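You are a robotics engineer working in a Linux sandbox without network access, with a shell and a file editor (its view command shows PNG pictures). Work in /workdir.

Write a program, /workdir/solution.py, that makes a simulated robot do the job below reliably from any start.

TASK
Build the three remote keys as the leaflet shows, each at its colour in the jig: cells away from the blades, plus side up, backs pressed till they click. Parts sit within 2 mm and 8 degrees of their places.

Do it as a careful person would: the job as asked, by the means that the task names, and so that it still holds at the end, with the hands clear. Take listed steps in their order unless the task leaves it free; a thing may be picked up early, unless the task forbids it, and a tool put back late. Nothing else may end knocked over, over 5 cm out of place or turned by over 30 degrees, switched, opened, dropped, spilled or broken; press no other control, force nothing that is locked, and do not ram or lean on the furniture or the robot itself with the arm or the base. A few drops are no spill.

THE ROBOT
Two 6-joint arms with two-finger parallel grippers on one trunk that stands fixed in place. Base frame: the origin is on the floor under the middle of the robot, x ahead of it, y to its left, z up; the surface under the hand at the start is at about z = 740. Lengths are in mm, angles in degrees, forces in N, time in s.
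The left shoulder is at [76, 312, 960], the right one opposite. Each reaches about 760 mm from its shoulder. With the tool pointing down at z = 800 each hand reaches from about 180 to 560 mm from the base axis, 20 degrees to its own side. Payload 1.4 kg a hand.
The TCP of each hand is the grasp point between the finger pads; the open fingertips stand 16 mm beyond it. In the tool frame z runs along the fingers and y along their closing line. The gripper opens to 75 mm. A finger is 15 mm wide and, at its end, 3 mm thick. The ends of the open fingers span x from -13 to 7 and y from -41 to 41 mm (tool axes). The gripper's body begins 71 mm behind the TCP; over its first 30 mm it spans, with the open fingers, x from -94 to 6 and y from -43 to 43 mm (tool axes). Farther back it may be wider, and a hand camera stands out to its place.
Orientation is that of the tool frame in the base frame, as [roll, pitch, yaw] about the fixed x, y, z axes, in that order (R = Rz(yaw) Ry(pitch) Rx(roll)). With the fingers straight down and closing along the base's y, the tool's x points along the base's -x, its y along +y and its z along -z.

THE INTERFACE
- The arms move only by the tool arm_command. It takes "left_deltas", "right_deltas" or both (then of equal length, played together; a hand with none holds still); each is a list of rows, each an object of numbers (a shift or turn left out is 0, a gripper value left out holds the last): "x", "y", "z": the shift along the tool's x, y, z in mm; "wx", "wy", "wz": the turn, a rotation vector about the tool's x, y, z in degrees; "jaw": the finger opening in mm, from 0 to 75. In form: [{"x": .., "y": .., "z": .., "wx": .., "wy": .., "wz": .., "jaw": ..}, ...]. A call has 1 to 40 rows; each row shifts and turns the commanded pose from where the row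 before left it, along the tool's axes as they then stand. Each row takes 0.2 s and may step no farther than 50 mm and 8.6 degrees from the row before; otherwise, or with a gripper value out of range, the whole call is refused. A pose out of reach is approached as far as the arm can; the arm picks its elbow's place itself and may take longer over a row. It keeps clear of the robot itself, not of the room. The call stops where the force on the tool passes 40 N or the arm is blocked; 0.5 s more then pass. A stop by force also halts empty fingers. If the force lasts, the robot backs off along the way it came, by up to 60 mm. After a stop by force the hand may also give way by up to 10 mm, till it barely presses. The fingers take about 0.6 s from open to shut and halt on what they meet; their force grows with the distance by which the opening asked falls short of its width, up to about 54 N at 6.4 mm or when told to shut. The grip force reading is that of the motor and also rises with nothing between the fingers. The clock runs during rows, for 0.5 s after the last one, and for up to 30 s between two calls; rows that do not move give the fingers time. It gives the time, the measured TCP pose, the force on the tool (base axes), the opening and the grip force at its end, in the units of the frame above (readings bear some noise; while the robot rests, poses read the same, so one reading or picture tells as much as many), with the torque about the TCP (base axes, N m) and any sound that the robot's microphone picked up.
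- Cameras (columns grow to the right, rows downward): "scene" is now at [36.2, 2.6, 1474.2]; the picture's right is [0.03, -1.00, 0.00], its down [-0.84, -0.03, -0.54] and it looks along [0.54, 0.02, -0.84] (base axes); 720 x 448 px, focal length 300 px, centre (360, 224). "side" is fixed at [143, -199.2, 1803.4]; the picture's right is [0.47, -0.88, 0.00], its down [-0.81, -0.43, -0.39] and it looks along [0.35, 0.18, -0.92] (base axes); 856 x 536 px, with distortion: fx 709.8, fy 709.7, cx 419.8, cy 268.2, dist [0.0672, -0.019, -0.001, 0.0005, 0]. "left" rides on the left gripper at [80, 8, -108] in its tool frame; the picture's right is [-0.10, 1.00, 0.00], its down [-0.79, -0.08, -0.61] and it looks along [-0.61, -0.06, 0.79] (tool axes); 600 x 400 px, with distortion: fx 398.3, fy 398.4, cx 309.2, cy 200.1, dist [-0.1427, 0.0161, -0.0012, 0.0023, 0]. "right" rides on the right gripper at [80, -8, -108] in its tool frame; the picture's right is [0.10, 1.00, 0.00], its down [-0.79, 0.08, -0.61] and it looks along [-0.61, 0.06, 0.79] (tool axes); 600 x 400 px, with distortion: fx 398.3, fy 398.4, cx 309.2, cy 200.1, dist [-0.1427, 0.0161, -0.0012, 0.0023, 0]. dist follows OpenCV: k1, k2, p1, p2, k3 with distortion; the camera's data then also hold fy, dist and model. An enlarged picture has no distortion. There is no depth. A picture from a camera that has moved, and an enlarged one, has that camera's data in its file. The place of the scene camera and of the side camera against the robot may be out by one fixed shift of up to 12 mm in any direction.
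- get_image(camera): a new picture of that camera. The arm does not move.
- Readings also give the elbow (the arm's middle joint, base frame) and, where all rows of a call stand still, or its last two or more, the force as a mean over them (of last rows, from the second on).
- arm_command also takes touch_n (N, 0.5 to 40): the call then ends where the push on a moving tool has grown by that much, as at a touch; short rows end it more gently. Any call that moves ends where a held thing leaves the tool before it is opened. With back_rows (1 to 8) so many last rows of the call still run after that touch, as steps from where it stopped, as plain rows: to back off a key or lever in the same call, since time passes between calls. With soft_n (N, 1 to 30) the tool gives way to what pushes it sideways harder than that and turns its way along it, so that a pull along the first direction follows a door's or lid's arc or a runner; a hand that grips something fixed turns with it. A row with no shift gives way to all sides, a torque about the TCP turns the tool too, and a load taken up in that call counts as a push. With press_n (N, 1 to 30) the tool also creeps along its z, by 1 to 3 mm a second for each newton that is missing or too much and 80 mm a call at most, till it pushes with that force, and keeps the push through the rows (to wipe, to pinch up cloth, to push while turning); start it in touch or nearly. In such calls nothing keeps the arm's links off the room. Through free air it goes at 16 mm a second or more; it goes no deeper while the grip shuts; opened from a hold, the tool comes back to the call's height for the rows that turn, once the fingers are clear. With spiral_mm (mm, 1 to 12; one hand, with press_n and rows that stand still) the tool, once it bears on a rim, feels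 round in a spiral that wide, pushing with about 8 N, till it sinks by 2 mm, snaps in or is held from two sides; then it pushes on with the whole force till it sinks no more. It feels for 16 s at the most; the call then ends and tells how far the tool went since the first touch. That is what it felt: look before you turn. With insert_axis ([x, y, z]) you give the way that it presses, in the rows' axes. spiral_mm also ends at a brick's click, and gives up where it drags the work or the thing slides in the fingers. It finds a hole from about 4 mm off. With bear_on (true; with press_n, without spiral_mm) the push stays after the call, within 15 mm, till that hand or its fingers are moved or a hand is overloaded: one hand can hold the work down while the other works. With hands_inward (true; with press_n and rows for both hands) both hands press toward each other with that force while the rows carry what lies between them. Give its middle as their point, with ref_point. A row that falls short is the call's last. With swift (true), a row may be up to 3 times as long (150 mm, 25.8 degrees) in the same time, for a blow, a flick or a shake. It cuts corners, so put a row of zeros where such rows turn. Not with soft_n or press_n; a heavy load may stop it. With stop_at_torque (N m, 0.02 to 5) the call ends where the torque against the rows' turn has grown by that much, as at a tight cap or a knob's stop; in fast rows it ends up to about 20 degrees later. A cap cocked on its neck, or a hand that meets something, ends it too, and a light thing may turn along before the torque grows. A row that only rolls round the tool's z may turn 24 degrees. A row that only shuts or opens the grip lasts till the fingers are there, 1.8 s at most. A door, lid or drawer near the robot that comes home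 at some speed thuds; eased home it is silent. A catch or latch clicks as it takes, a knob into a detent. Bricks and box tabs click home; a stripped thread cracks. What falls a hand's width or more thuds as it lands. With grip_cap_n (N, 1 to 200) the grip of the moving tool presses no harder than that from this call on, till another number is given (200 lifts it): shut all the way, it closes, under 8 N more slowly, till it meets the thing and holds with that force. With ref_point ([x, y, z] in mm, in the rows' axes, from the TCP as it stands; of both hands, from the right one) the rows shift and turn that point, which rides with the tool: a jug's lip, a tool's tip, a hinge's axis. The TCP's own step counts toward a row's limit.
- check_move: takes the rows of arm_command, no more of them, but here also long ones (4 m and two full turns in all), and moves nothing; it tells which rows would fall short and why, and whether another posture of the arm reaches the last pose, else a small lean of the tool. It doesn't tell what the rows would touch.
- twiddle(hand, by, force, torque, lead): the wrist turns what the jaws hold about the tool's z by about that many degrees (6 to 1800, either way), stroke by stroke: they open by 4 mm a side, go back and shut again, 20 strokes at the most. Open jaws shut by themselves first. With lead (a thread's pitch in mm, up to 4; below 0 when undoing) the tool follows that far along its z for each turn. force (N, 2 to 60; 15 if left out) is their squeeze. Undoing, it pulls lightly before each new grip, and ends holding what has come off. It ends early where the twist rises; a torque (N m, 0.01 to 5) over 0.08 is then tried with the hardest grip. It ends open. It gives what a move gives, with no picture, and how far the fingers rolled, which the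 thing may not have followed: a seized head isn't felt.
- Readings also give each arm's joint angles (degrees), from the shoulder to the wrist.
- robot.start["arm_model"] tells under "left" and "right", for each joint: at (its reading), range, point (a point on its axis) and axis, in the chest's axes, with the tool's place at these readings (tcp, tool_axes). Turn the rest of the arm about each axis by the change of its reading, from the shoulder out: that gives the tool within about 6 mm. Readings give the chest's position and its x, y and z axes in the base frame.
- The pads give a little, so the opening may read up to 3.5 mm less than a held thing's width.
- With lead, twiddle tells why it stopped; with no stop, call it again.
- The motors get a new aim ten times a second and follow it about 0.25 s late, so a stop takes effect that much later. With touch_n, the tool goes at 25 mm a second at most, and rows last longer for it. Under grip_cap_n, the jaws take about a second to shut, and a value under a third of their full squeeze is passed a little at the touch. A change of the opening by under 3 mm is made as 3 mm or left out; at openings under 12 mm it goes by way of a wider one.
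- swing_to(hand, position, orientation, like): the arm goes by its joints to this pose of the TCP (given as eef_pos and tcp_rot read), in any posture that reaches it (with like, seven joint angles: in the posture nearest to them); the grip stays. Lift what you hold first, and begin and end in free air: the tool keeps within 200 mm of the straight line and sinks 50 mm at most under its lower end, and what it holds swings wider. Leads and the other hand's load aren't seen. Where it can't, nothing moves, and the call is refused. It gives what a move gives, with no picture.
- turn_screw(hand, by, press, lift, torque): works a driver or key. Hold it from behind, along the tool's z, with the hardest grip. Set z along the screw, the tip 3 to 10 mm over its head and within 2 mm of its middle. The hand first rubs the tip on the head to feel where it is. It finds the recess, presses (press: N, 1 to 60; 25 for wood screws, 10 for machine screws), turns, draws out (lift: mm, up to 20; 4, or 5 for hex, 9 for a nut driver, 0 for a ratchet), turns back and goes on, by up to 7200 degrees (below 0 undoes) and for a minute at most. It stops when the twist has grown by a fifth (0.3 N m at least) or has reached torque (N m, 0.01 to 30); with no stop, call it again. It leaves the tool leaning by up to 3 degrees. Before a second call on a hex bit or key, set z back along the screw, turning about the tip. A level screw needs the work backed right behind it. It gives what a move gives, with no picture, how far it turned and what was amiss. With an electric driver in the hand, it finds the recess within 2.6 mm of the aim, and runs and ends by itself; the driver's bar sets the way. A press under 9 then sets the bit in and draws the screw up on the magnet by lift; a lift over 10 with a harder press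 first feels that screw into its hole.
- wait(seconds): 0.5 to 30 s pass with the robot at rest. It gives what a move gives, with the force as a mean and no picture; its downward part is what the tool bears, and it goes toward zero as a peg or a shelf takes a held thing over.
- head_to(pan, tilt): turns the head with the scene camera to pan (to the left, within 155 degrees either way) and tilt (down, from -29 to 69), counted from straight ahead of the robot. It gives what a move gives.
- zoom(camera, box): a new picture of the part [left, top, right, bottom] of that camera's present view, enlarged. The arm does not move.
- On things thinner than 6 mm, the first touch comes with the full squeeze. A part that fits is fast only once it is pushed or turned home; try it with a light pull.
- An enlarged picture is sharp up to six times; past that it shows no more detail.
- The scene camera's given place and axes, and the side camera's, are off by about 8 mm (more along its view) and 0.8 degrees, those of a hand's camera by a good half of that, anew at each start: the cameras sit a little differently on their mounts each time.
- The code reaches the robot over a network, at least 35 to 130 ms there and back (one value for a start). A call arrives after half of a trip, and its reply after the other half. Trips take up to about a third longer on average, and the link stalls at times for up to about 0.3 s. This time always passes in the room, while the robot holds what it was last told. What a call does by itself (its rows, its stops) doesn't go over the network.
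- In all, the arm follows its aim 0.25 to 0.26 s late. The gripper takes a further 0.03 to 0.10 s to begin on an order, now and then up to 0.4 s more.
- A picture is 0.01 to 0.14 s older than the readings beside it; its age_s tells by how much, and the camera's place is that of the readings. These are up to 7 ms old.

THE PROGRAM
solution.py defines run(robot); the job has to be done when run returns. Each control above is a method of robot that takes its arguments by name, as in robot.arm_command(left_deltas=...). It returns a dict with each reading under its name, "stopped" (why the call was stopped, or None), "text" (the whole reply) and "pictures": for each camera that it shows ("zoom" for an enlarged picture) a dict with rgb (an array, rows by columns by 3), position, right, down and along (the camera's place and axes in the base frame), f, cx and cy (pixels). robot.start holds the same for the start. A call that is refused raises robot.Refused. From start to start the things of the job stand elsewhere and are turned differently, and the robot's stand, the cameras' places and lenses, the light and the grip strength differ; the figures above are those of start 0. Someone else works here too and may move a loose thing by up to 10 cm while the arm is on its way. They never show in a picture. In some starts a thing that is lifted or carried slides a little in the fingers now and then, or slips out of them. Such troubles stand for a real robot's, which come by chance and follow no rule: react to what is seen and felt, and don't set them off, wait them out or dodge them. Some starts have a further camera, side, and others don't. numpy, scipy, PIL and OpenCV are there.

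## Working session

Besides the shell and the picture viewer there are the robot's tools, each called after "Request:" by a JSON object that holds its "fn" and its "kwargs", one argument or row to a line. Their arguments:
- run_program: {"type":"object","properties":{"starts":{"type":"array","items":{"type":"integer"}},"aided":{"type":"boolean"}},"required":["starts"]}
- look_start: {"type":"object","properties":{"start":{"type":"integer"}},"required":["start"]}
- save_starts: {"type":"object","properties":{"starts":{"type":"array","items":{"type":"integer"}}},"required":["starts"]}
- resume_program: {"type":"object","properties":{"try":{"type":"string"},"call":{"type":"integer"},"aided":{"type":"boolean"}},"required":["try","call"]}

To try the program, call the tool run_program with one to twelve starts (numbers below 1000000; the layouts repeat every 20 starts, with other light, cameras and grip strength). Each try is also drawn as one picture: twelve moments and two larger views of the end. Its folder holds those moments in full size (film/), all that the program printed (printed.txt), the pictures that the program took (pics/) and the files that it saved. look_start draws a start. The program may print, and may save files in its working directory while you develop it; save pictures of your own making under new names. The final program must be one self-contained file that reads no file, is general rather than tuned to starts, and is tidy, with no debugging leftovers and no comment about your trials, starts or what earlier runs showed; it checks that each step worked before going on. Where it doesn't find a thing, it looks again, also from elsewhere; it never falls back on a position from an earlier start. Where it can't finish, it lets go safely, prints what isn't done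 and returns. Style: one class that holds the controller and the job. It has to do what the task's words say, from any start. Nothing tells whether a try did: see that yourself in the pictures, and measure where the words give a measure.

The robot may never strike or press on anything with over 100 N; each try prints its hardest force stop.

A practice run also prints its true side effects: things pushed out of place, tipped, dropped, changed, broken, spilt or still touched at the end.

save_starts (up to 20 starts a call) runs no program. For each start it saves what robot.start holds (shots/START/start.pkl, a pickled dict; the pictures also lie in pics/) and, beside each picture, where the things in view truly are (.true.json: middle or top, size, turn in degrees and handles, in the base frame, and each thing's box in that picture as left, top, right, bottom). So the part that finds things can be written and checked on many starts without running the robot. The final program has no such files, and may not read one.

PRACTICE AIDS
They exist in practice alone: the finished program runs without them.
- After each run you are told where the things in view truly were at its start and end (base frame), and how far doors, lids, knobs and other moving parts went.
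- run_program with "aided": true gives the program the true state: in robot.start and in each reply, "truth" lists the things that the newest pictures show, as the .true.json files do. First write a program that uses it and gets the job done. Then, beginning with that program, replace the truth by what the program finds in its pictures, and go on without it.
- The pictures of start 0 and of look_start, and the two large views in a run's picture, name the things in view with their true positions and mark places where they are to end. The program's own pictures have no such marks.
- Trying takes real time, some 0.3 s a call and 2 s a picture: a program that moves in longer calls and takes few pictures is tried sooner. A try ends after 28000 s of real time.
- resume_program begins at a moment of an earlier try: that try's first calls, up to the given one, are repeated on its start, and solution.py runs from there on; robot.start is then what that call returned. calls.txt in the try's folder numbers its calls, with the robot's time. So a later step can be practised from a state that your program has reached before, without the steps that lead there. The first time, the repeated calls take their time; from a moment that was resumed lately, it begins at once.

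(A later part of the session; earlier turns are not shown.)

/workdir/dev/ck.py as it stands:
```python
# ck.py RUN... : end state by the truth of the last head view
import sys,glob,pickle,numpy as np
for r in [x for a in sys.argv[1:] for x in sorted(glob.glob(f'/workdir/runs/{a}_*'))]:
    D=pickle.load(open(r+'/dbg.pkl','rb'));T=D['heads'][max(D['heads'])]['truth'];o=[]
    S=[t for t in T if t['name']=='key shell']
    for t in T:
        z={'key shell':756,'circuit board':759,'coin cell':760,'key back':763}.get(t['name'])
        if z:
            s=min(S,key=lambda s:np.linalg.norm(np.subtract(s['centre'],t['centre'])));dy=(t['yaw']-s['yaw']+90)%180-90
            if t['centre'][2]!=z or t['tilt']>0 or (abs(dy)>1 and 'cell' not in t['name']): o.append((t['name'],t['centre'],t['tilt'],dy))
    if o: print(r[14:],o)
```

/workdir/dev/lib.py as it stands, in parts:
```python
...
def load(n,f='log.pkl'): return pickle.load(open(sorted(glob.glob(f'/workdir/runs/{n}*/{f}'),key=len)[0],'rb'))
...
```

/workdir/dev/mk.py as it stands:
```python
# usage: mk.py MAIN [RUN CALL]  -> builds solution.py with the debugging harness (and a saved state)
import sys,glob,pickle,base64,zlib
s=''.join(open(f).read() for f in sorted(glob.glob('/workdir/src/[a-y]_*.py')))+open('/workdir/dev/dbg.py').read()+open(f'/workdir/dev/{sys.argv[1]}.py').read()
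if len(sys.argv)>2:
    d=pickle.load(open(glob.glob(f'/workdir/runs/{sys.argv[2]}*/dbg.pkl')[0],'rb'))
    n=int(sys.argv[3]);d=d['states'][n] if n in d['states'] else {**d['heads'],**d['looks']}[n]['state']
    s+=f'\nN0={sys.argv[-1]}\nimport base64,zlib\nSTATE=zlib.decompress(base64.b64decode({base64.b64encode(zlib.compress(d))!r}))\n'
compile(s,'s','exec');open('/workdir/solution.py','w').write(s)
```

View /workdir/view/a.png

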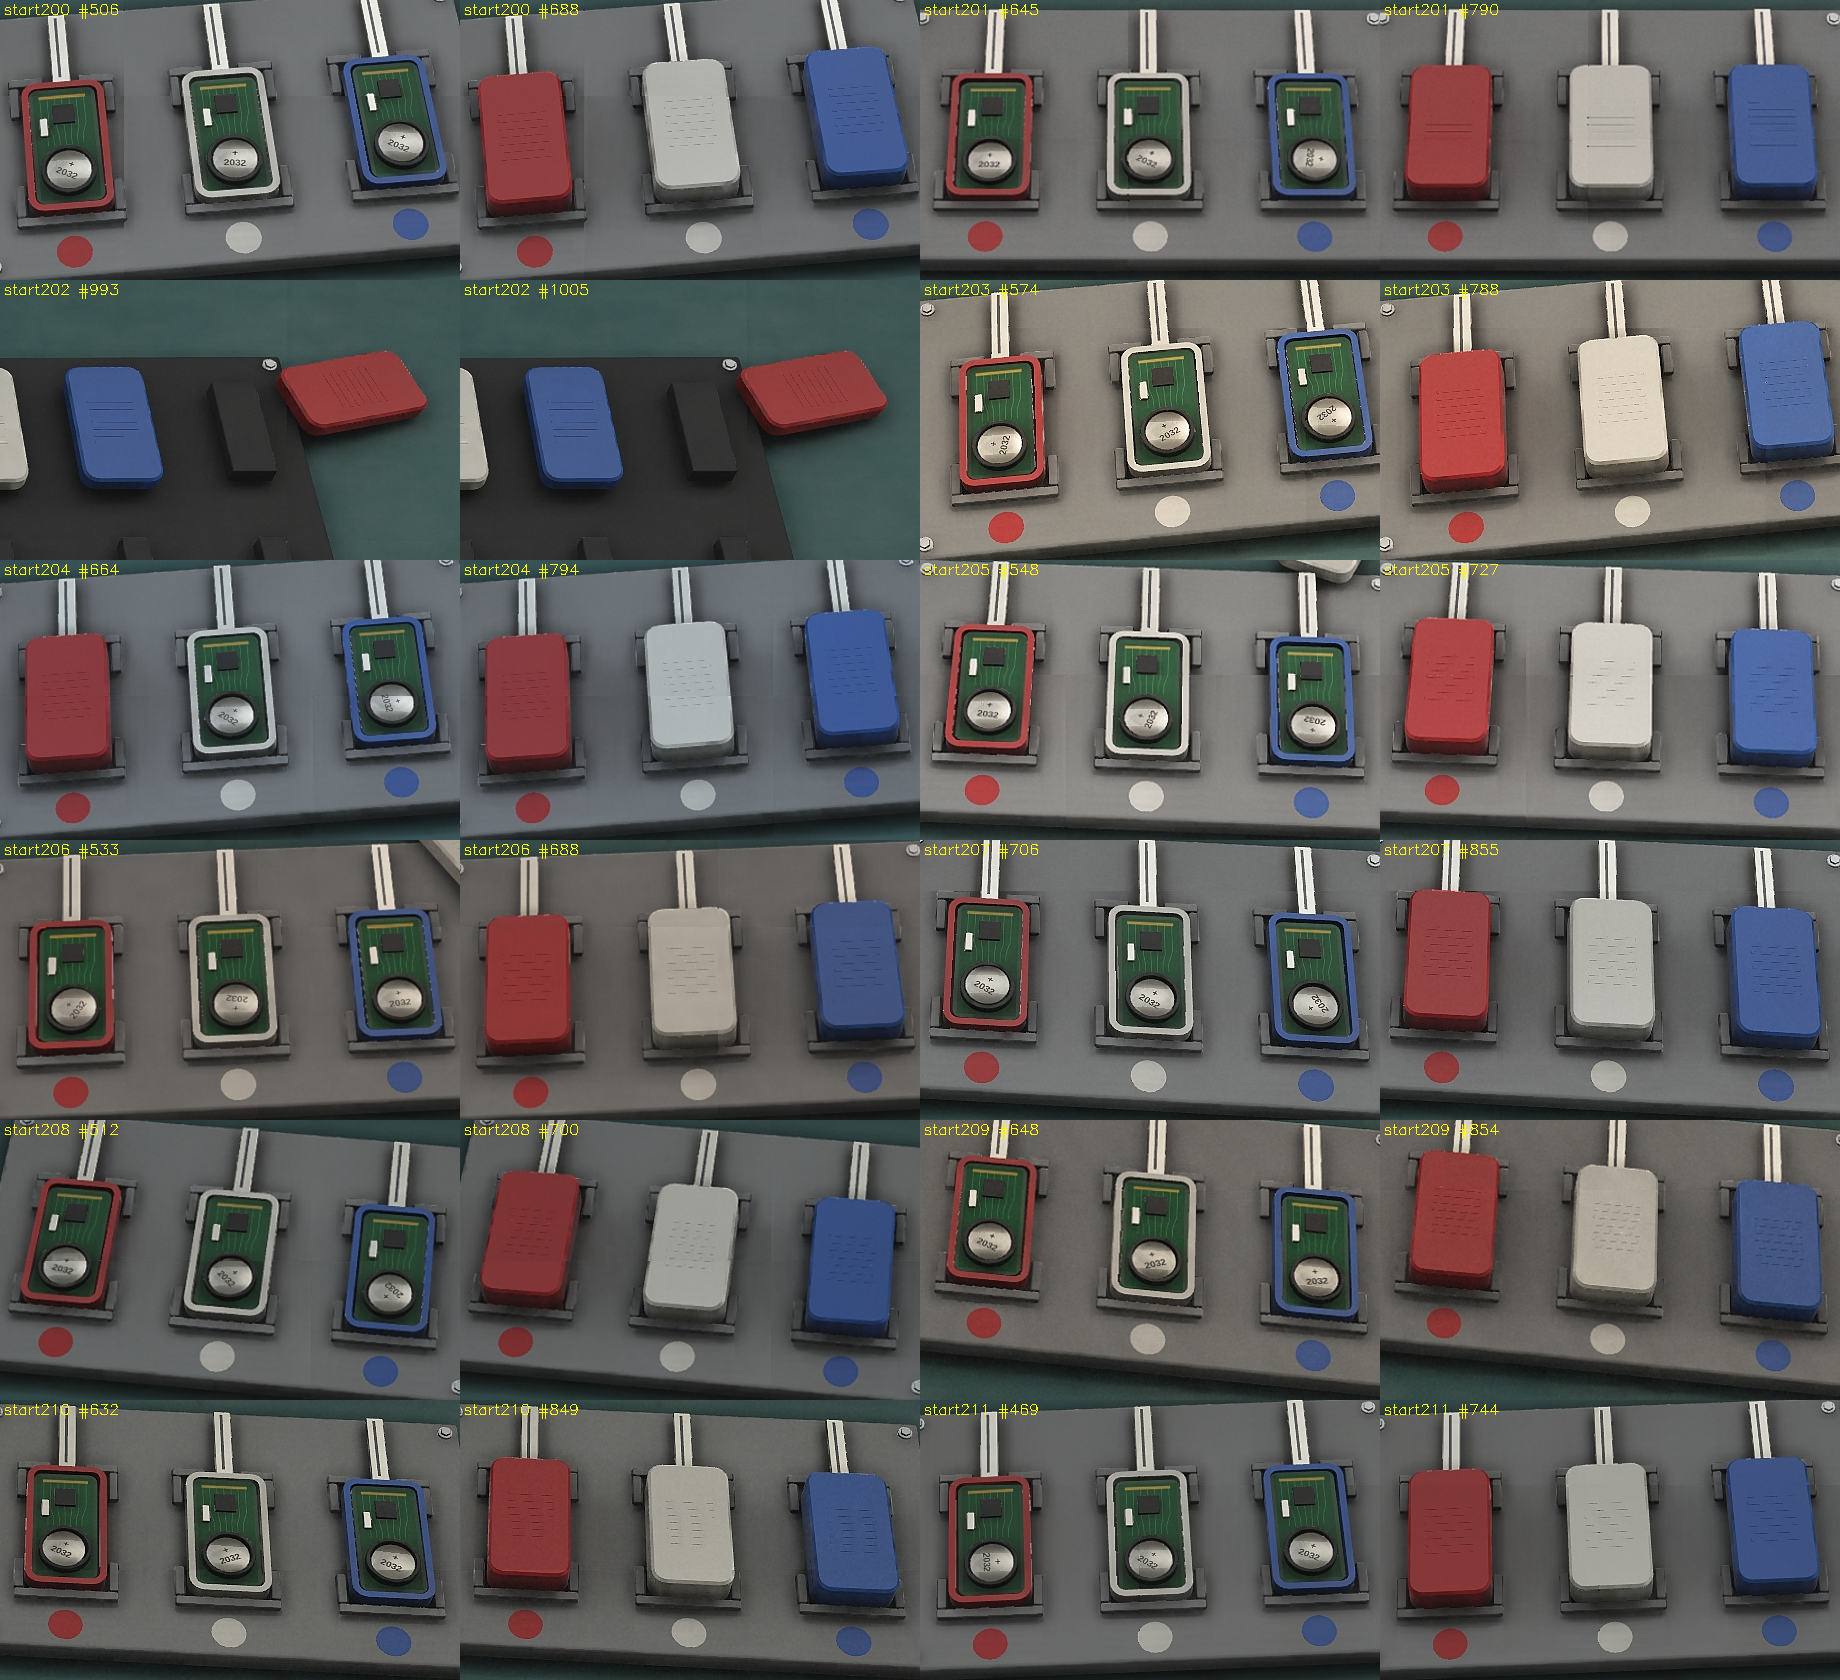

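Request:
{"fn": "run_program", "kwargs": {
  "starts": [212,213,214,215,216,217,218,219,222,226,227,223],
  "aided": true
}}

```text
start 212: the program ran to its end; ended at 687 s after 687 calls; force stops 0; side effects: none; picture: runs/068_start212/film.png
truly, at the start (base frame, mm): key shell middle [501.0, 129.0, 759.0], turned -87.0 degrees; circuit board middle [481.0, -302.0, 759.0], turned -91.0 degrees; coin cell middle [592.0, 184.0, 754.0], turned -85.0 degrees; key shell middle [507.0, 65.0, 759.0], turned -88.0 degrees; circuit board middle [484.0, -371.0, 759.0], turned -98.0 degrees; coin cell middle [582.0, 129.0, 748.0], turned -86.0 degrees; key shell middle [512.0, 193.0, 759.0], turned -98.0 degrees; circuit board middle [483.0, -424.0, 759.0], turned -91.0 degrees; coin cell middle [598.0, 53.0, 757.0], turned -91.0 degrees; key back middle [688.0, -320.0, 744.0], turned 166.0 degrees; key back middle [578.0, -193.0, 756.0], turned -50.0 degrees; key back middle [570.0, -367.0, 754.0], turned -91.0 degrees
truly, at the end (base frame, mm): key shell middle [525.0, -47.0, 756.0], turned -91.0 degrees; circuit board middle [503.0, -197.0, 759.0], turned -91.0 degrees; coin cell middle [488.0, -197.0, 760.0], turned 78.0 degrees; key shell middle [524.0, -122.0, 756.0], turned -91.0 degrees; circuit board middle [504.0, -121.0, 759.0], turned -91.0 degrees; coin cell middle [491.0, -47.0, 760.0], turned -117.0 degrees; key shell middle [523.0, -197.0, 756.0], turned -91.0 degrees; circuit board middle [506.0, -47.0, 759.0], turned -91.0 degrees; coin cell middle [489.0, -120.0, 760.0], turned -107.0 degrees; key back middle [505.0, -47.0, 763.0], turned -91.0 degrees; key back middle [504.0, -122.0, 763.0], turned -91.0 degrees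; key back middle [503.0, -197.0, 763.0], turned -90.0 degrees

start 213: the program ran to its end; ended at 682 s after 671 calls; force stops 0; side effects: none; picture: runs/068_start213/film.png
truly, at the start (base frame, mm): key shell middle [484.0, 160.0, 759.0], turned -85.0 degrees; circuit board middle [475.0, -264.0, 759.0], turned -89.0 degrees; coin cell middle [570.0, 204.0, 748.0], turned -81.0 degrees; key shell middle [486.0, 98.0, 759.0], turned -89.0 degrees; circuit board middle [476.0, -328.0, 759.0], turned -89.0 degrees; coin cell middle [581.0, 163.0, 757.0], turned -89.0 degrees; key shell middle [477.0, 228.0, 759.0], turned -87.0 degrees; circuit board middle [476.0, -392.0, 759.0], turned -89.0 degrees; coin cell middle [574.0, 115.0, 748.0], turned -87.0 degrees; key back middle [655.0, -307.0, 744.0], turned 139.0 degrees; key back middle [580.0, -182.0, 754.0], turned 86.0 degrees; key back middle [566.0, -327.0, 754.0], turned -89.0 degrees
truly, at the end (base frame, mm): key shell middle [511.0, -9.0, 756.0], turned -89.0 degrees; circuit board middle [493.0, -158.0, 759.0], turned -89.0 degrees; coin cell middle [477.0, -8.0, 760.0], turned -140.0 degrees; key shell middle [512.0, -84.0, 756.0], turned -89.0 degrees; circuit board middle [492.0, -84.0, 759.0], turned -89.0 degrees; coin cell middle [476.0, -84.0, 760.0], turned -109.0 degrees; key shell middle [513.0, -159.0, 756.0], turned -89.0 degrees; circuit board middle [491.0, -8.0, 759.0], turned -89.0 degrees; coin cell middle [478.0, -159.0, 760.0], turned -103.0 degrees; key back middle [491.0, -9.0, 763.0], turned -89.0 degrees; key back middle [492.0, -84.0, 763.0], turned 91.0 degrees; key back middle [493.0, -159.0, 763.0], turned -89.0 degrees

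start 214: the program ran to its end; ended at 779 s after 720 calls; force stops 0; side effects: none; picture: runs/068_start214/film.png
truly, at the start (base frame, mm): key shell middle [497.0, 218.0, 759.0], turned -94.0 degrees; circuit board middle [466.0, -199.0, 759.0], turned -91.0 degrees; coin cell middle [574.0, 275.0, 748.0], turned -104.0 degrees; key shell middle [496.0, 157.0, 759.0], turned -87.0 degrees; circuit board middle [465.0, -267.0, 759.0], turned -86.0 degrees; coin cell middle [585.0, 220.0, 757.0], turned -87.0 degrees; key shell middle [490.0, 287.0, 759.0], turned -92.0 degrees; circuit board middle [463.0, -327.0, 759.0], turned -91.0 degrees; coin cell middle [584.0, 178.0, 748.0], turned -87.0 degrees; key back middle [714.0, -273.0, 744.0], turned -21.0 degrees; key back middle [617.0, -19.0, 744.0], turned 82.0 degrees; key back middle [554.0, -265.0, 754.0], turned -91.0 degrees
truly, at the end (base frame, mm): key shell middle [511.0, 56.0, 756.0], turned -91.0 degrees; circuit board middle [491.0, 57.0, 759.0], turned -90.0 degrees; coin cell middle [476.0, 57.0, 760.0], turned -29.0 degrees; key shell middle [510.0, -19.0, 756.0], turned -91.0 degrees; circuit board middle [489.0, -95.0, 759.0], turned -91.0 degrees; coin cell middle [474.0, -18.0, 760.0], turned -109.0 degrees; key shell middle [508.0, -95.0, 756.0], turned -91.0 degrees; circuit board middle [490.0, -19.0, 759.0], turned -91.0 degrees; coin cell middle [474.0, -94.0, 760.0], turned -64.0 degrees; key back middle [491.0, 57.0, 763.0], turned 89.0 degrees; key back middle [490.0, -18.0, 763.0], turned 89.0 degrees; key back middle [488.0, -94.0, 763.0], turned -91.0 degrees
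fit_part: a cell is not where it was

start 215: the program ran to its end; ended at 807 s after 795 calls; force stops 0; side effects: none; picture: runs/068_start215/film.png
truly, at the start (base frame, mm): key shell middle [453.0, 273.0, 759.0], turned -88.0 degrees; circuit board middle [447.0, -151.0, 759.0], turned -89.0 degrees; coin cell middle [554.0, 324.0, 748.0], turned -87.0 degrees; key shell middle [470.0, 206.0, 759.0], turned -95.0 degrees; circuit board middle [448.0, -215.0, 759.0], turned -89.0 degrees; coin cell middle [536.0, 264.0, 748.0], turned -96.0 degrees; key shell middle [470.0, 337.0, 759.0], turned -83.0 degrees; circuit board middle [449.0, -279.0, 759.0], turned -89.0 degrees; coin cell middle [553.0, 213.0, 757.0], turned -89.0 degrees; key back middle [493.0, -366.0, 744.0], turned -97.0 degrees; key back middle [537.0, -150.0, 754.0], turned -89.0 degrees; key back middle [538.0, -214.0, 754.0], turned -89.0 degrees
truly, at the end (base frame, mm): key shell middle [483.0, 106.0, 756.0], turned -89.0 degrees; circuit board middle [464.0, 106.0, 759.0], turned -88.0 degrees; coin cell middle [449.0, 29.0, 760.0], turned -104.0 degrees; key shell middle [484.0, 30.0, 756.0], turned -89.0 degrees; circuit board middle [466.0, -44.0, 759.0], turned -89.0 degrees; coin cell middle [449.0, 105.0, 760.0], turned -176.0 degrees; key shell middle [485.0, -45.0, 756.0], turned -89.0 degrees; circuit board middle [465.0, 29.0, 759.0], turned -89.0 degrees; coin cell middle [450.0, -45.0, 760.0], turned -134.0 degrees; key back middle [463.0, 106.0, 763.0], turned -89.0 degrees; key back middle [464.0, 30.0, 763.0], turned -89.0 degrees; key back middle [465.0, -45.0, 763.0], turned -89.0 degrees
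fit_part: a pose is out of reach
fit_part: a back is not where it was
fit_part: the red back doesn't click

start 216: the program ran to its end; ended at 749 s after 710 calls; force stops 0; side effects: none; picture: runs/068_start216/film.png
truly, at the start (base frame, mm): key shell middle [478.0, 223.0, 759.0], turned -99.0 degrees; circuit board middle [459.0, -204.0, 759.0], turned -91.0 degrees; coin cell middle [561.0, 284.0, 752.0], turned -88.0 degrees; key shell middle [478.0, 158.0, 759.0], turned -91.0 degrees; circuit board middle [459.0, -268.0, 759.0], turned -91.0 degrees; coin cell middle [564.0, 234.0, 748.0], turned -86.0 degrees; key shell middle [479.0, 286.0, 759.0], turned -91.0 degrees; circuit board middle [458.0, -332.0, 759.0], turned -91.0 degrees; coin cell middle [560.0, 170.0, 748.0], turned -95.0 degrees; key back middle [676.0, -300.0, 744.0], turned -114.0 degrees; key back middle [628.0, -32.0, 744.0], turned 164.0 degrees; key back middle [549.0, -269.0, 754.0], turned -91.0 degrees
truly, at the end (base frame, mm): key shell middle [501.0, 52.0, 756.0], turned -91.0 degrees; circuit board middle [482.0, 52.0, 759.0], turned -90.0 degrees; coin cell middle [465.0, -99.0, 760.0], turned 115.0 degrees; key shell middle [501.0, -24.0, 756.0], turned -91.0 degrees; circuit board middle [480.0, -99.0, 759.0], turned -90.0 degrees; coin cell middle [467.0, 52.0, 760.0], turned -141.0 degrees; key shell middle [500.0, -99.0, 756.0], turned -91.0 degrees; circuit board middle [481.0, -24.0, 759.0], turned -90.0 degrees; coin cell middle [466.0, -24.0, 760.0], turned -111.0 degrees; key back middle [481.0, 52.0, 763.0], turned -90.0 degrees; key back middle [481.0, -24.0, 763.0], turned 89.0 degrees; key back middle [480.0, -99.0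, 763.0], turned -91.0 degrees

start 217: the program ran to its end; ended at 657 s after 639 calls; force stops 0; side effects: none; picture: runs/068_start217/film.png
truly, at the start (base frame, mm): key shell middle [500.0, 231.0, 759.0], turned -93.0 degrees; circuit board middle [493.0, -196.0, 759.0], turned -87.0 degrees; coin cell middle [580.0, 299.0, 757.0], turned -87.0 degrees; key shell middle [495.0, 168.0, 759.0], turned -89.0 degrees; circuit board middle [498.0, -258.0, 759.0], turned -86.0 degrees; coin cell middle [583.0, 235.0, 757.0], turned -87.0 degrees; key shell middle [488.0, 294.0, 759.0], turned -88.0 degrees; circuit board middle [500.0, -323.0, 759.0], turned -87.0 degrees; coin cell middle [586.0, 196.0, 748.0], turned -93.0 degrees; key back middle [591.0, -425.0, 744.0], turned -143.0 degrees; key back middle [583.0, -191.0, 754.0], turned -87.0 degrees; key back middle [586.0, -258.0, 754.0], turned -87.0 degrees
truly, at the end (base frame, mm): key shell middle [520.0, 61.0, 756.0], turned -87.0 degrees; circuit board middle [500.0, 61.0, 759.0], turned -87.0 degrees; coin cell middle [484.0, 60.0, 760.0], turned -112.0 degrees; key shell middle [524.0, -13.0, 756.0], turned -87.0 degrees; circuit board middle [507.0, -89.0, 759.0], turned -87.0 degrees; coin cell middle [489.0, -15.0, 760.0], turned -113.0 degrees; key shell middle [528.0, -88.0, 756.0], turned -87.0 degrees; circuit board middle [504.0, -14.0, 759.0], turned -88.0 degrees; coin cell middle [492.0, -89.0, 760.0], turned -81.0 degrees; key back middle [500.0, 60.0, 763.0], turned -87.0 degrees; key back middle [504.0, -14.0, 763.0], turned -87.0 degrees; key back middle [508.0, -89.0, 763.0], turned -87.0 degrees

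start 218: the program ran to its end; ended at 717 s after 699 calls; force stops 0; side effects: none; picture: runs/068_start218/film.png
truly, at the start (base frame, mm): key shell middle [483.0, 246.0, 759.0], turned -83.0 degrees; circuit board middle [468.0, -188.0, 759.0], turned -88.0 degrees; coin cell middle [572.0, 295.0, 753.0], turned -80.0 degrees; key shell middle [472.0, 182.0, 759.0], turned -95.0 degrees; circuit board middle [460.0, -246.0, 759.0], turned -90.0 degrees; coin cell middle [573.0, 243.0, 757.0], turned -90.0 degrees; key shell middle [477.0, 308.0, 759.0], turned -90.0 degrees; circuit board middle [463.0, -306.0, 759.0], turned -87.0 degrees; coin cell middle [575.0, 197.0, 748.0], turned -91.0 degrees; key back middle [559.0, -419.0, 744.0], turned 103.0 degrees; key back middle [550.0, -183.0, 754.0], turned -90.0 degrees; key back middle [675.0, -300.0, 744.0], turned -162.0 degrees
truly, at the end (base frame, mm): key shell middle [501.0, 73.0, 756.0], turned -90.0 degrees; circuit board middle [480.0, 73.0, 759.0], turned -89.0 degrees; coin cell middle [466.0, -76.0, 760.0], turned -130.0 degrees; key shell middle [500.0, -2.0, 756.0], turned -90.0 degrees; circuit board middle [481.0, -76.0, 759.0], turned -90.0 degrees; coin cell middle [465.0, 73.0, 760.0], turned -146.0 degrees; key shell middle [500.0, -77.0, 756.0], turned -90.0 degrees; circuit board middle [480.0, -3.0, 759.0], turned -90.0 degrees; coin cell middle [464.0, -3.0, 760.0], turned -63.0 degrees; key back middle [481.0, 73.0, 763.0], turned 90.0 degrees; key back middle [480.0, -2.0, 763.0], turned -90.0 degrees; key back middle [480.0, -77.0, 763.0], turned -90.0 degrees

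start 219: the program ran to its end; ended at 885 s after 812 calls; force stops 0; side effects: none; picture: runs/068_start219/film.png
truly, at the start (base frame, mm): key shell middle [457.0, 256.0, 759.0], turned -84.0 degrees; circuit board middle [487.0, -169.0, 759.0], turned -84.0 degrees; coin cell middle [545.0, 330.0, 757.0], turned -84.0 degrees; key shell middle [452.0, 194.0, 759.0], turned -82.0 degrees; circuit board middle [500.0, -229.0, 759.0], turned -85.0 degrees; coin cell middle [545.0, 263.0, 755.0], turned -69.0 degrees; key shell middle [457.0, 321.0, 759.0], turned -89.0 degrees; circuit board middle [512.0, -291.0, 759.0], turned -84.0 degrees; coin cell middle [541.0, 214.0, 748.0], turned -76.0 degrees; key back middle [686.0, -222.0, 744.0], turned -16.0 degrees; key back middle [619.0, -132.0, 747.0], turned -142.0 degrees; key back middle [584.0, -223.0, 754.0], turned -84.0 degrees
truly, at the end (base frame, mm): key shell middle [499.0, 90.0, 756.0], turned -84.0 degrees; circuit board middle [478.0, 88.0, 759.0], turned -84.0 degrees; coin cell middle [464.0, 87.0, 760.0], turned -149.0 degrees; key shell middle [507.0, 15.0, 756.0], turned -84.0 degrees; circuit board middle [496.0, -63.0, 759.0], turned -83.0 degrees; coin cell middle [480.0, -65.0, 760.0], turned -159.0 degrees; key shell middle [515.0, -60.0, 756.0], turned -84.0 degrees; circuit board middle [487.0, 13.0, 759.0], turned -83.0 degrees; coin cell middle [472.0, 11.0, 760.0], turned -99.0 degrees; key back middle [479.0, 88.0, 763.0], turned 96.0 degrees; key back middle [487.0, 13.0, 763.0], turned -84.0 degrees; key back middle [495.0, -62.0, 763.0], turned -84.0 degrees
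fit_part: a back is not where it was

start 222: the program ran to its end; ended at 672 s after 666 calls; force stops 0; side effects: none; picture: runs/068_start222/film.png
truly, at the start (base frame, mm): key shell middle [479.0, 232.0, 759.0], turned -88.0 degrees; circuit board middle [461.0, -199.0, 759.0], turned -90.0 degrees; coin cell middle [575.0, 270.0, 748.0], turned -92.0 degrees; key shell middle [480.0, 160.0, 759.0], turned -86.0 degrees; circuit board middle [460.0, -263.0, 759.0], turned -90.0 degrees; coin cell middle [573.0, 227.0, 757.0], turned -90.0 degrees; key shell middle [478.0, 298.0, 759.0], turned -91.0 degrees; circuit board middle [471.0, -321.0, 759.0], turned -86.0 degrees; coin cell middle [570.0, 172.0, 754.0], turned -91.0 degrees; key back middle [575.0, -387.0, 747.0], turned -165.0 degrees; key back middle [551.0, -199.0, 754.0], turned -90.0 degrees; key back middle [550.0, -263.0, 754.0], turned -90.0 degrees
truly, at the end (base frame, mm): key shell middle [501.0, 57.0, 756.0], turned -90.0 degrees; circuit board middle [481.0, 56.0, 759.0], turned -89.0 degrees; coin cell middle [466.0, 56.0, 760.0], turned -141.0 degrees; key shell middle [501.0, -18.0, 756.0], turned -90.0 degrees; circuit board middle [481.0, -93.0, 759.0], turned -90.0 degrees; coin cell middle [466.0, -18.0, 760.0], turned -112.0 degrees; key shell middle [500.0, -93.0, 756.0], turned -90.0 degrees; circuit board middle [481.0, -19.0, 759.0], turned -89.0 degrees; coin cell middle [466.0, -93.0, 760.0], turned -169.0 degrees; key back middle [481.0, 57.0, 763.0], turned -90.0 degrees; key back middle [481.0, -18.0, 763.0], turned -90.0 degrees; key back middle [480.0, -93.0, 763.0], turned -90.0 degrees
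fit_part: a shell is not where it was

start 226: the program ran to its end; ended at 736 s after 764 calls; force stops 0; side effects: none; picture: runs/068_start226/film.png
truly, at the start (base frame, mm): key shell middle [443.0, 243.0, 759.0], turned -90.0 degrees; circuit board middle [473.0, -191.0, 759.0], turned -91.0 degrees; coin cell middle [544.0, 304.0, 757.0], turned -80.0 degrees; key shell middle [465.0, 175.0, 759.0], turned -82.0 degrees; circuit board middle [465.0, -248.0, 759.0], turned -98.0 degrees; coin cell middle [550.0, 238.0, 755.0], turned -96.0 degrees; key shell middle [448.0, 310.0, 759.0], turned -92.0 degrees; circuit board middle [463.0, -313.0, 759.0], turned -87.0 degrees; coin cell middle [550.0, 181.0, 757.0], turned -87.0 degrees; key back middle [692.0, -272.0, 744.0], turned 65.0 degrees; key back middle [544.0, -120.0, 753.0], turned 119.0 degrees; key back middle [549.0, -245.0, 754.0], turned -87.0 degrees
truly, at the end (base frame, mm): key shell middle [484.0, 73.0, 756.0], turned -87.0 degrees; circuit board middle [464.0, 71.0, 759.0], turned -87.0 degrees; coin cell middle [449.0, 71.0, 760.0], turned -34.0 degrees; key shell middle [487.0, -3.0, 756.0], turned -87.0 degrees; circuit board middle [471.0, -80.0, 759.0], turned -86.0 degrees; coin cell middle [456.0, -81.0, 760.0], turned -102.0 degrees; key shell middle [491.0, -78.0, 756.0], turned -87.0 degrees; circuit board middle [467.0, -4.0, 759.0], turned -87.0 degrees; coin cell middle [452.0, -5.0, 761.0], turned 49.0 degrees; key back middle [464.0, 72.0, 763.0], turned -87.0 degrees; key back middle [467.0, -4.0, 763.0], turned 93.0 degrees; key back middle [471.0, -79.0, 763.0], turned -88.0 degrees
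fit_part: the board of the red key doesn't go home
fit_part: a pose is out of reach
fit_part: a pose is out of reach

start 227: the program ran to its end; ended at 708 s after 705 calls; force stops 0; side effects: none; picture: runs/068_start227/film.png
truly, at the start (base frame, mm): key shell middle [462.0, 122.0, 759.0], turned -93.0 degrees; circuit board middle [428.0, -303.0, 759.0], turned -93.0 degrees; coin cell middle [551.0, 170.0, 748.0], turned -94.0 degrees; key shell middle [453.0, 60.0, 759.0], turned -95.0 degrees; circuit board middle [437.0, -370.0, 759.0], turned -93.0 degrees; coin cell middle [547.0, 96.0, 748.0], turned -90.0 degrees; key shell middle [472.0, 185.0, 759.0], turned -93.0 degrees; circuit board middle [421.0, -431.0, 759.0], turned -93.0 degrees; coin cell middle [545.0, 56.0, 748.0], turned -97.0 degrees; key back middle [549.0, -521.0, 744.0], turned -163.0 degrees; key back middle [581.0, -323.0, 748.0], turned 23.0 degrees; key back middle [577.0, -430.0, 748.0], turned -34.0 degrees
truly, at the end (base frame, mm): key shell middle [483.0, -51.0, 756.0], turned -93.0 degrees; circuit board middle [458.0, -124.0, 759.0], turned -93.0 degrees; coin cell middle [449.0, -48.0, 760.0], turned -132.0 degrees; key shell middle [478.0, -125.0, 756.0], turned -93.0 degrees; circuit board middle [455.0, -199.0, 759.0], turned -93.0 degrees; coin cell middle [439.0, -198.0, 760.0], turned -106.0 degrees; key shell middle [474.0, -200.0, 756.0], turned -93.0 degrees; circuit board middle [463.0, -49.0, 759.0], turned -93.0 degrees; coin cell middle [442.0, -123.0, 760.0], turned -121.0 degrees; key back middle [463.0, -49.0, 763.0], turned -94.0 degrees; key back middle [458.0, -124.0, 763.0], turned 86.0 degrees; key back middle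 [454.0, -199.0, 763.0], turned 87.0 degrees

start 223: the program ran to its end; ended at 698 s after 652 calls; force stops 0; side effects: none; picture: runs/068_start223/film.png
truly, at the start (base frame, mm): key shell middle [441.0, 305.0, 759.0], turned -84.0 degrees; circuit board middle [472.0, -120.0, 759.0], turned -84.0 degrees; coin cell middle [531.0, 365.0, 752.0], turned -84.0 degrees; key shell middle [448.0, 241.0, 759.0], turned -84.0 degrees; circuit board middle [479.0, -184.0, 759.0], turned -84.0 degrees; coin cell middle [536.0, 316.0, 757.0], turned -84.0 degrees; key shell middle [447.0, 365.0, 759.0], turned -88.0 degrees; circuit board middle [486.0, -247.0, 759.0], turned -84.0 degrees; coin cell middle [536.0, 270.0, 748.0], turned -101.0 degrees; key back middle [607.0, -364.0, 744.0], turned 24.0 degrees; key back middle [662.0, -119.0, 744.0], turned -160.0 degrees; key back middle [645.0, -234.0, 748.0], turned 99.0 degrees
truly, at the end (base frame, mm): key shell middle [484.0, 139.0, 756.0], turned -84.0 degrees; circuit board middle [464.0, 138.0, 759.0], turned -84.0 degrees; coin cell middle [466.0, -15.0, 760.0], turned 125.0 degrees; key shell middle [492.0, 65.0, 756.0], turned -84.0 degrees; circuit board middle [472.0, 63.0, 759.0], turned -83.0 degrees; coin cell middle [457.0, 61.0, 760.0], turned -125.0 degrees; key shell middle [500.0, -11.0, 756.0], turned -84.0 degrees; circuit board middle [481.0, -13.0, 759.0], turned -82.0 degrees; coin cell middle [449.0, 136.0, 760.0], turned 144.0 degrees; key back middle [464.0, 137.0, 763.0], turned 97.0 degrees; key back middle [472.0, 62.0, 763.0], turned -84.0 degrees; key back middle [480.0, -13.0, 763.0], turned 97.0 degrees
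fit_part: a back is not where it was
```

```bash
cd /workdir; export OMP_NUM_THREADS=1; python3 dev/ck.py 068; for r in 215 226; do echo == $r; grep -B9 -A1 -E "TROUBLE fit_part (a pose|the board|the red)" runs/068_start$r/log.txt | cut -c1-170; done
```

```text
068_start223 [('circuit board', [481.0, -13.0, 759.0], 0, 2.0)]
068_start226 [('coin cell', [452.0, -5.0, 761.0], 5, -44.0)]
== 215
157     servo 2 left [-0.3 -0.7 -1.2 0.3 0.2 -0.3] F [-4.2 -4.7 0.0]
158     look r cam 0.86/361/1 jump 0.8 0.1 held 0.62 [3.8 -12.1 -24.2 -16.0 11.4 -56.2] at [477.8 132.8 759.5 2.8 -1.1 0.8]
159     servo 1 left [0.8 0.5 0.1 0.3 0.1 -0.3] F [-5.6 -4.5 0.6]
160     look r cam 0.89/351/1 jump 0.2 0.0 held 0.65 [3.8 -12.1 -24.2 -16.0 11.4 -56.2] at [479.0 134.1 761.7 2.9 -1.2 0.8]
160     servo 0 left [0.7 0.5 0.2 0.3 0.1 -0.2] F [-5.6 -4.5 0.6]
161     servo 1 left [-0.1 -0.6 0.3 -0.0 0.3 -0.2] F [-1.4 -2.5 1.6]
162     look r cam 0.85/351/1 jump 0.3 0.0 held 0.66 [3.9 -12.2 -23.8 -14.8 10.4 -56.4] at [478.4 132.9 758.5 3.7 -1.9 0.2]
162     TROUBLE tuck_in a pose is out of reach
162    TROUBLE insert a pose is out of reach
162   TROUBLE fit_part a pose is out of reach
162  RECOVER
--
592     push 8 [-3.5 1.8 5.9]
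593     push 11 [1.1 -0.2 9.7]
594     push 14 [1.3 0.1 9.7]
595     push 17 [3.3 -1.4 14.9]
596     push 20 [4.0 -2.0 18.9]
597     push 23 [-0.4 -1.2 22.2]
599     look l cam 0.83/499/1 jump 2.0 0.1 held 0.76 [-2.6 0.2 -19.3 0.7 -8.8 0.9] at [479.0 131.8 759.4 0.1 -5.1 0.7]
599     TROUBLE snap_on the red back doesn't click
599    TROUBLE insert the red back doesn't click
599   TROUBLE fit_part the red back doesn't click
599  RECOVER
== 226
161     look r cam 0.88/354/1 jump 0.4 0.1 held 0.69 [3.2 -12.3 -23.9 -16.4 11.5 -55.7] at [465.2 83.2 761.2 2.5 -1.3 3.4]
161     servo 0 left [0.5 0.7 -0.3 -0.1 -0.0 -0.1] F [4.1 4.3 -1.0]
162     servo 1 left [0.3 0.4 0.8 -0.0 -0.1 -0.2] F [3.5 3.5 1.0]
163     look r cam 0.87/355/1 jump 0.3 0.1 held 0.65 [3.3 -12.3 -23.9 -16.4 11.4 -55.7] at [464.8 82.9 758.7 2.5 -1.5 3.4]
165     tucked 0.9 [-1.4 -0.7 1.8]
166    LET_GO right 2
167     jaw 26.8 26.4 0.1
170   look r cam 0.86/626/1 jump 0.6 0.1
170   SEATED? board [1.7 4.3 1.6 6.9 8.8] flat [1.4 1.7 -0.3] 0.36 0.88
170   TROUBLE fit_part the board of the red key doesn't go home
170  RECOVER
--
539   SEATED? cell [-1.2 -1.0 1.0 -0.0 2.4] flat [-0.5 -0.6 0.0] 1.00 1.00
540   INK 0.303 o0.80 [0]
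540  SURVEY
550  FIT_PART back red
550   plan 155 right turn None tool [692.1 -257.0 759.6 0.0 -35.0 -24.0] w 38 0.0s
550   PICK back6 
550    plan 155 right turn None tool [692.1 -257.0 759.6 0.0 -35.0 -24.0] w 38 0.0s
552    look r cam 0.89/70/2 jump 4.5 1.2 back 0.89 [696.7 -259.0 740.0 0.0 0.0 154.9]F
552    TROUBLE pick a pose is out of reach
552   TROUBLE fit_part a pose is out of reach
552  RECOVER
--
562   PICK back6 
562    plan 180 right turn None tool [692.1 -256.9 759.6 -0.0 -35.0 -25.1] w 38 0.0s
564    look r cam 0.88/70/1 jump 1.3 0.3 back 0.88 [696.6 -259.8 740.0 0.0 0.0 155.1]F
566    look r cam 0.71/72/2 jump 6.9 0.8 back 0.71 [697.3 -259.9 740.0 0.0 0.0 155.0]F
567    servo 1 left [-0.6 0.1 -0.5 0.1 0.2 -0.1] F [-6.7 -0.8 1.6]
568    look r cam 0.70/72/2 jump 3.7 0.7 back 0.55 [697.5 -260.0 740.0 0.0 0.0 155.0]F
580    servo 12 left [-2.9 0.5 -3.0 -0.1 0.6 0.0] F [-8.8 -1.2 1.2]
581    look r cam 0.75/72/2 jump 1.8 0.6 back 0.72 [697.6 -260.0 740.0 0.0 0.0 155.1]F
581    TROUBLE pick a pose is out of reach
581   TROUBLE fit_part a pose is out of reach
581  RECOVER
```

```bash
cd /workdir; export OMP_NUM_THREADS=1; cat dev/ck.py; cat > /tmp/ct.py <<'E'
import glob,pickle,numpy as np,collections
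C=collections.Counter()
for f in sorted(glob.glob('/workdir/runs/06[3458]*/dbg.pkl')):
    d=pickle.load(open(f,'rb'));ev={**d['heads'],**d['looks']};hist={}
    for n in sorted(ev):
        for t in ev[n].get('truth') or []:
            if 'cell' in t['name'] and 759<t['centre'][2]<763:
                key=next((k for k in hist if np.hypot(*(np.array(k)-t['centre'][:2]))<6),tuple(t['centre'][:2]))
                h=hist.setdefault(key,[])
                if not h or h[-1][1]!=t['tilt']: h.append((n,t['tilt'],t['centre'][2]))
    for k,h in hist.items():
        C[h[-1][1]]+=1
        if h[-1][1]>=3: print(f.split('/')[-2],k,h[-4:])
print(sorted(C.items()))
E
python3 /tmp/ct.py
```

```text
# ck.py RUN... : end state by the truth of the last head view
import sys,glob,pickle,numpy as np
for r in [x for a in sys.argv[1:] for x in sorted(glob.glob(f'/workdir/runs/{a}_*'))]:
    D=pickle.load(open(r+'/dbg.pkl','rb'));T=D['heads'][max(D['heads'])]['truth'];o=[]
    S=[t for t in T if t['name']=='key shell']
    for t in T:
        z={'key shell':756,'circuit board':759,'coin cell':760,'key back':763}.get(t['name'])
        if z:
            s=min(S,key=lambda s:np.linalg.norm(np.subtract(s['centre'],t['centre'])));dy=(t['yaw']-s['yaw']+90)%180-90
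            if t['centre'][2]!=z or t['tilt']>0 or (abs(dy)>1 and 'cell' not in t['name']): o.append((t['name'],t['centre'],t['tilt'],dy))
    if o: print(r[14:],o)
063_start158 (465.0, -77.0) [(384, 12, 762.0), (401, 5, 760.0)]
064_start170 (512.0, -151.0) [(465, 11, 762.0), (478, 10, 761.0), (491, 4, 760.0)]
068_start226 (453.0, -5.0) [(432, 12, 762.0), (449, 8, 761.0), (463, 5, 761.0)]
[(0, 129), (4, 1), (5, 2)]
```

```bash
cd /workdir; python3 dev/mk.py m3
```

```text
(no output)
```

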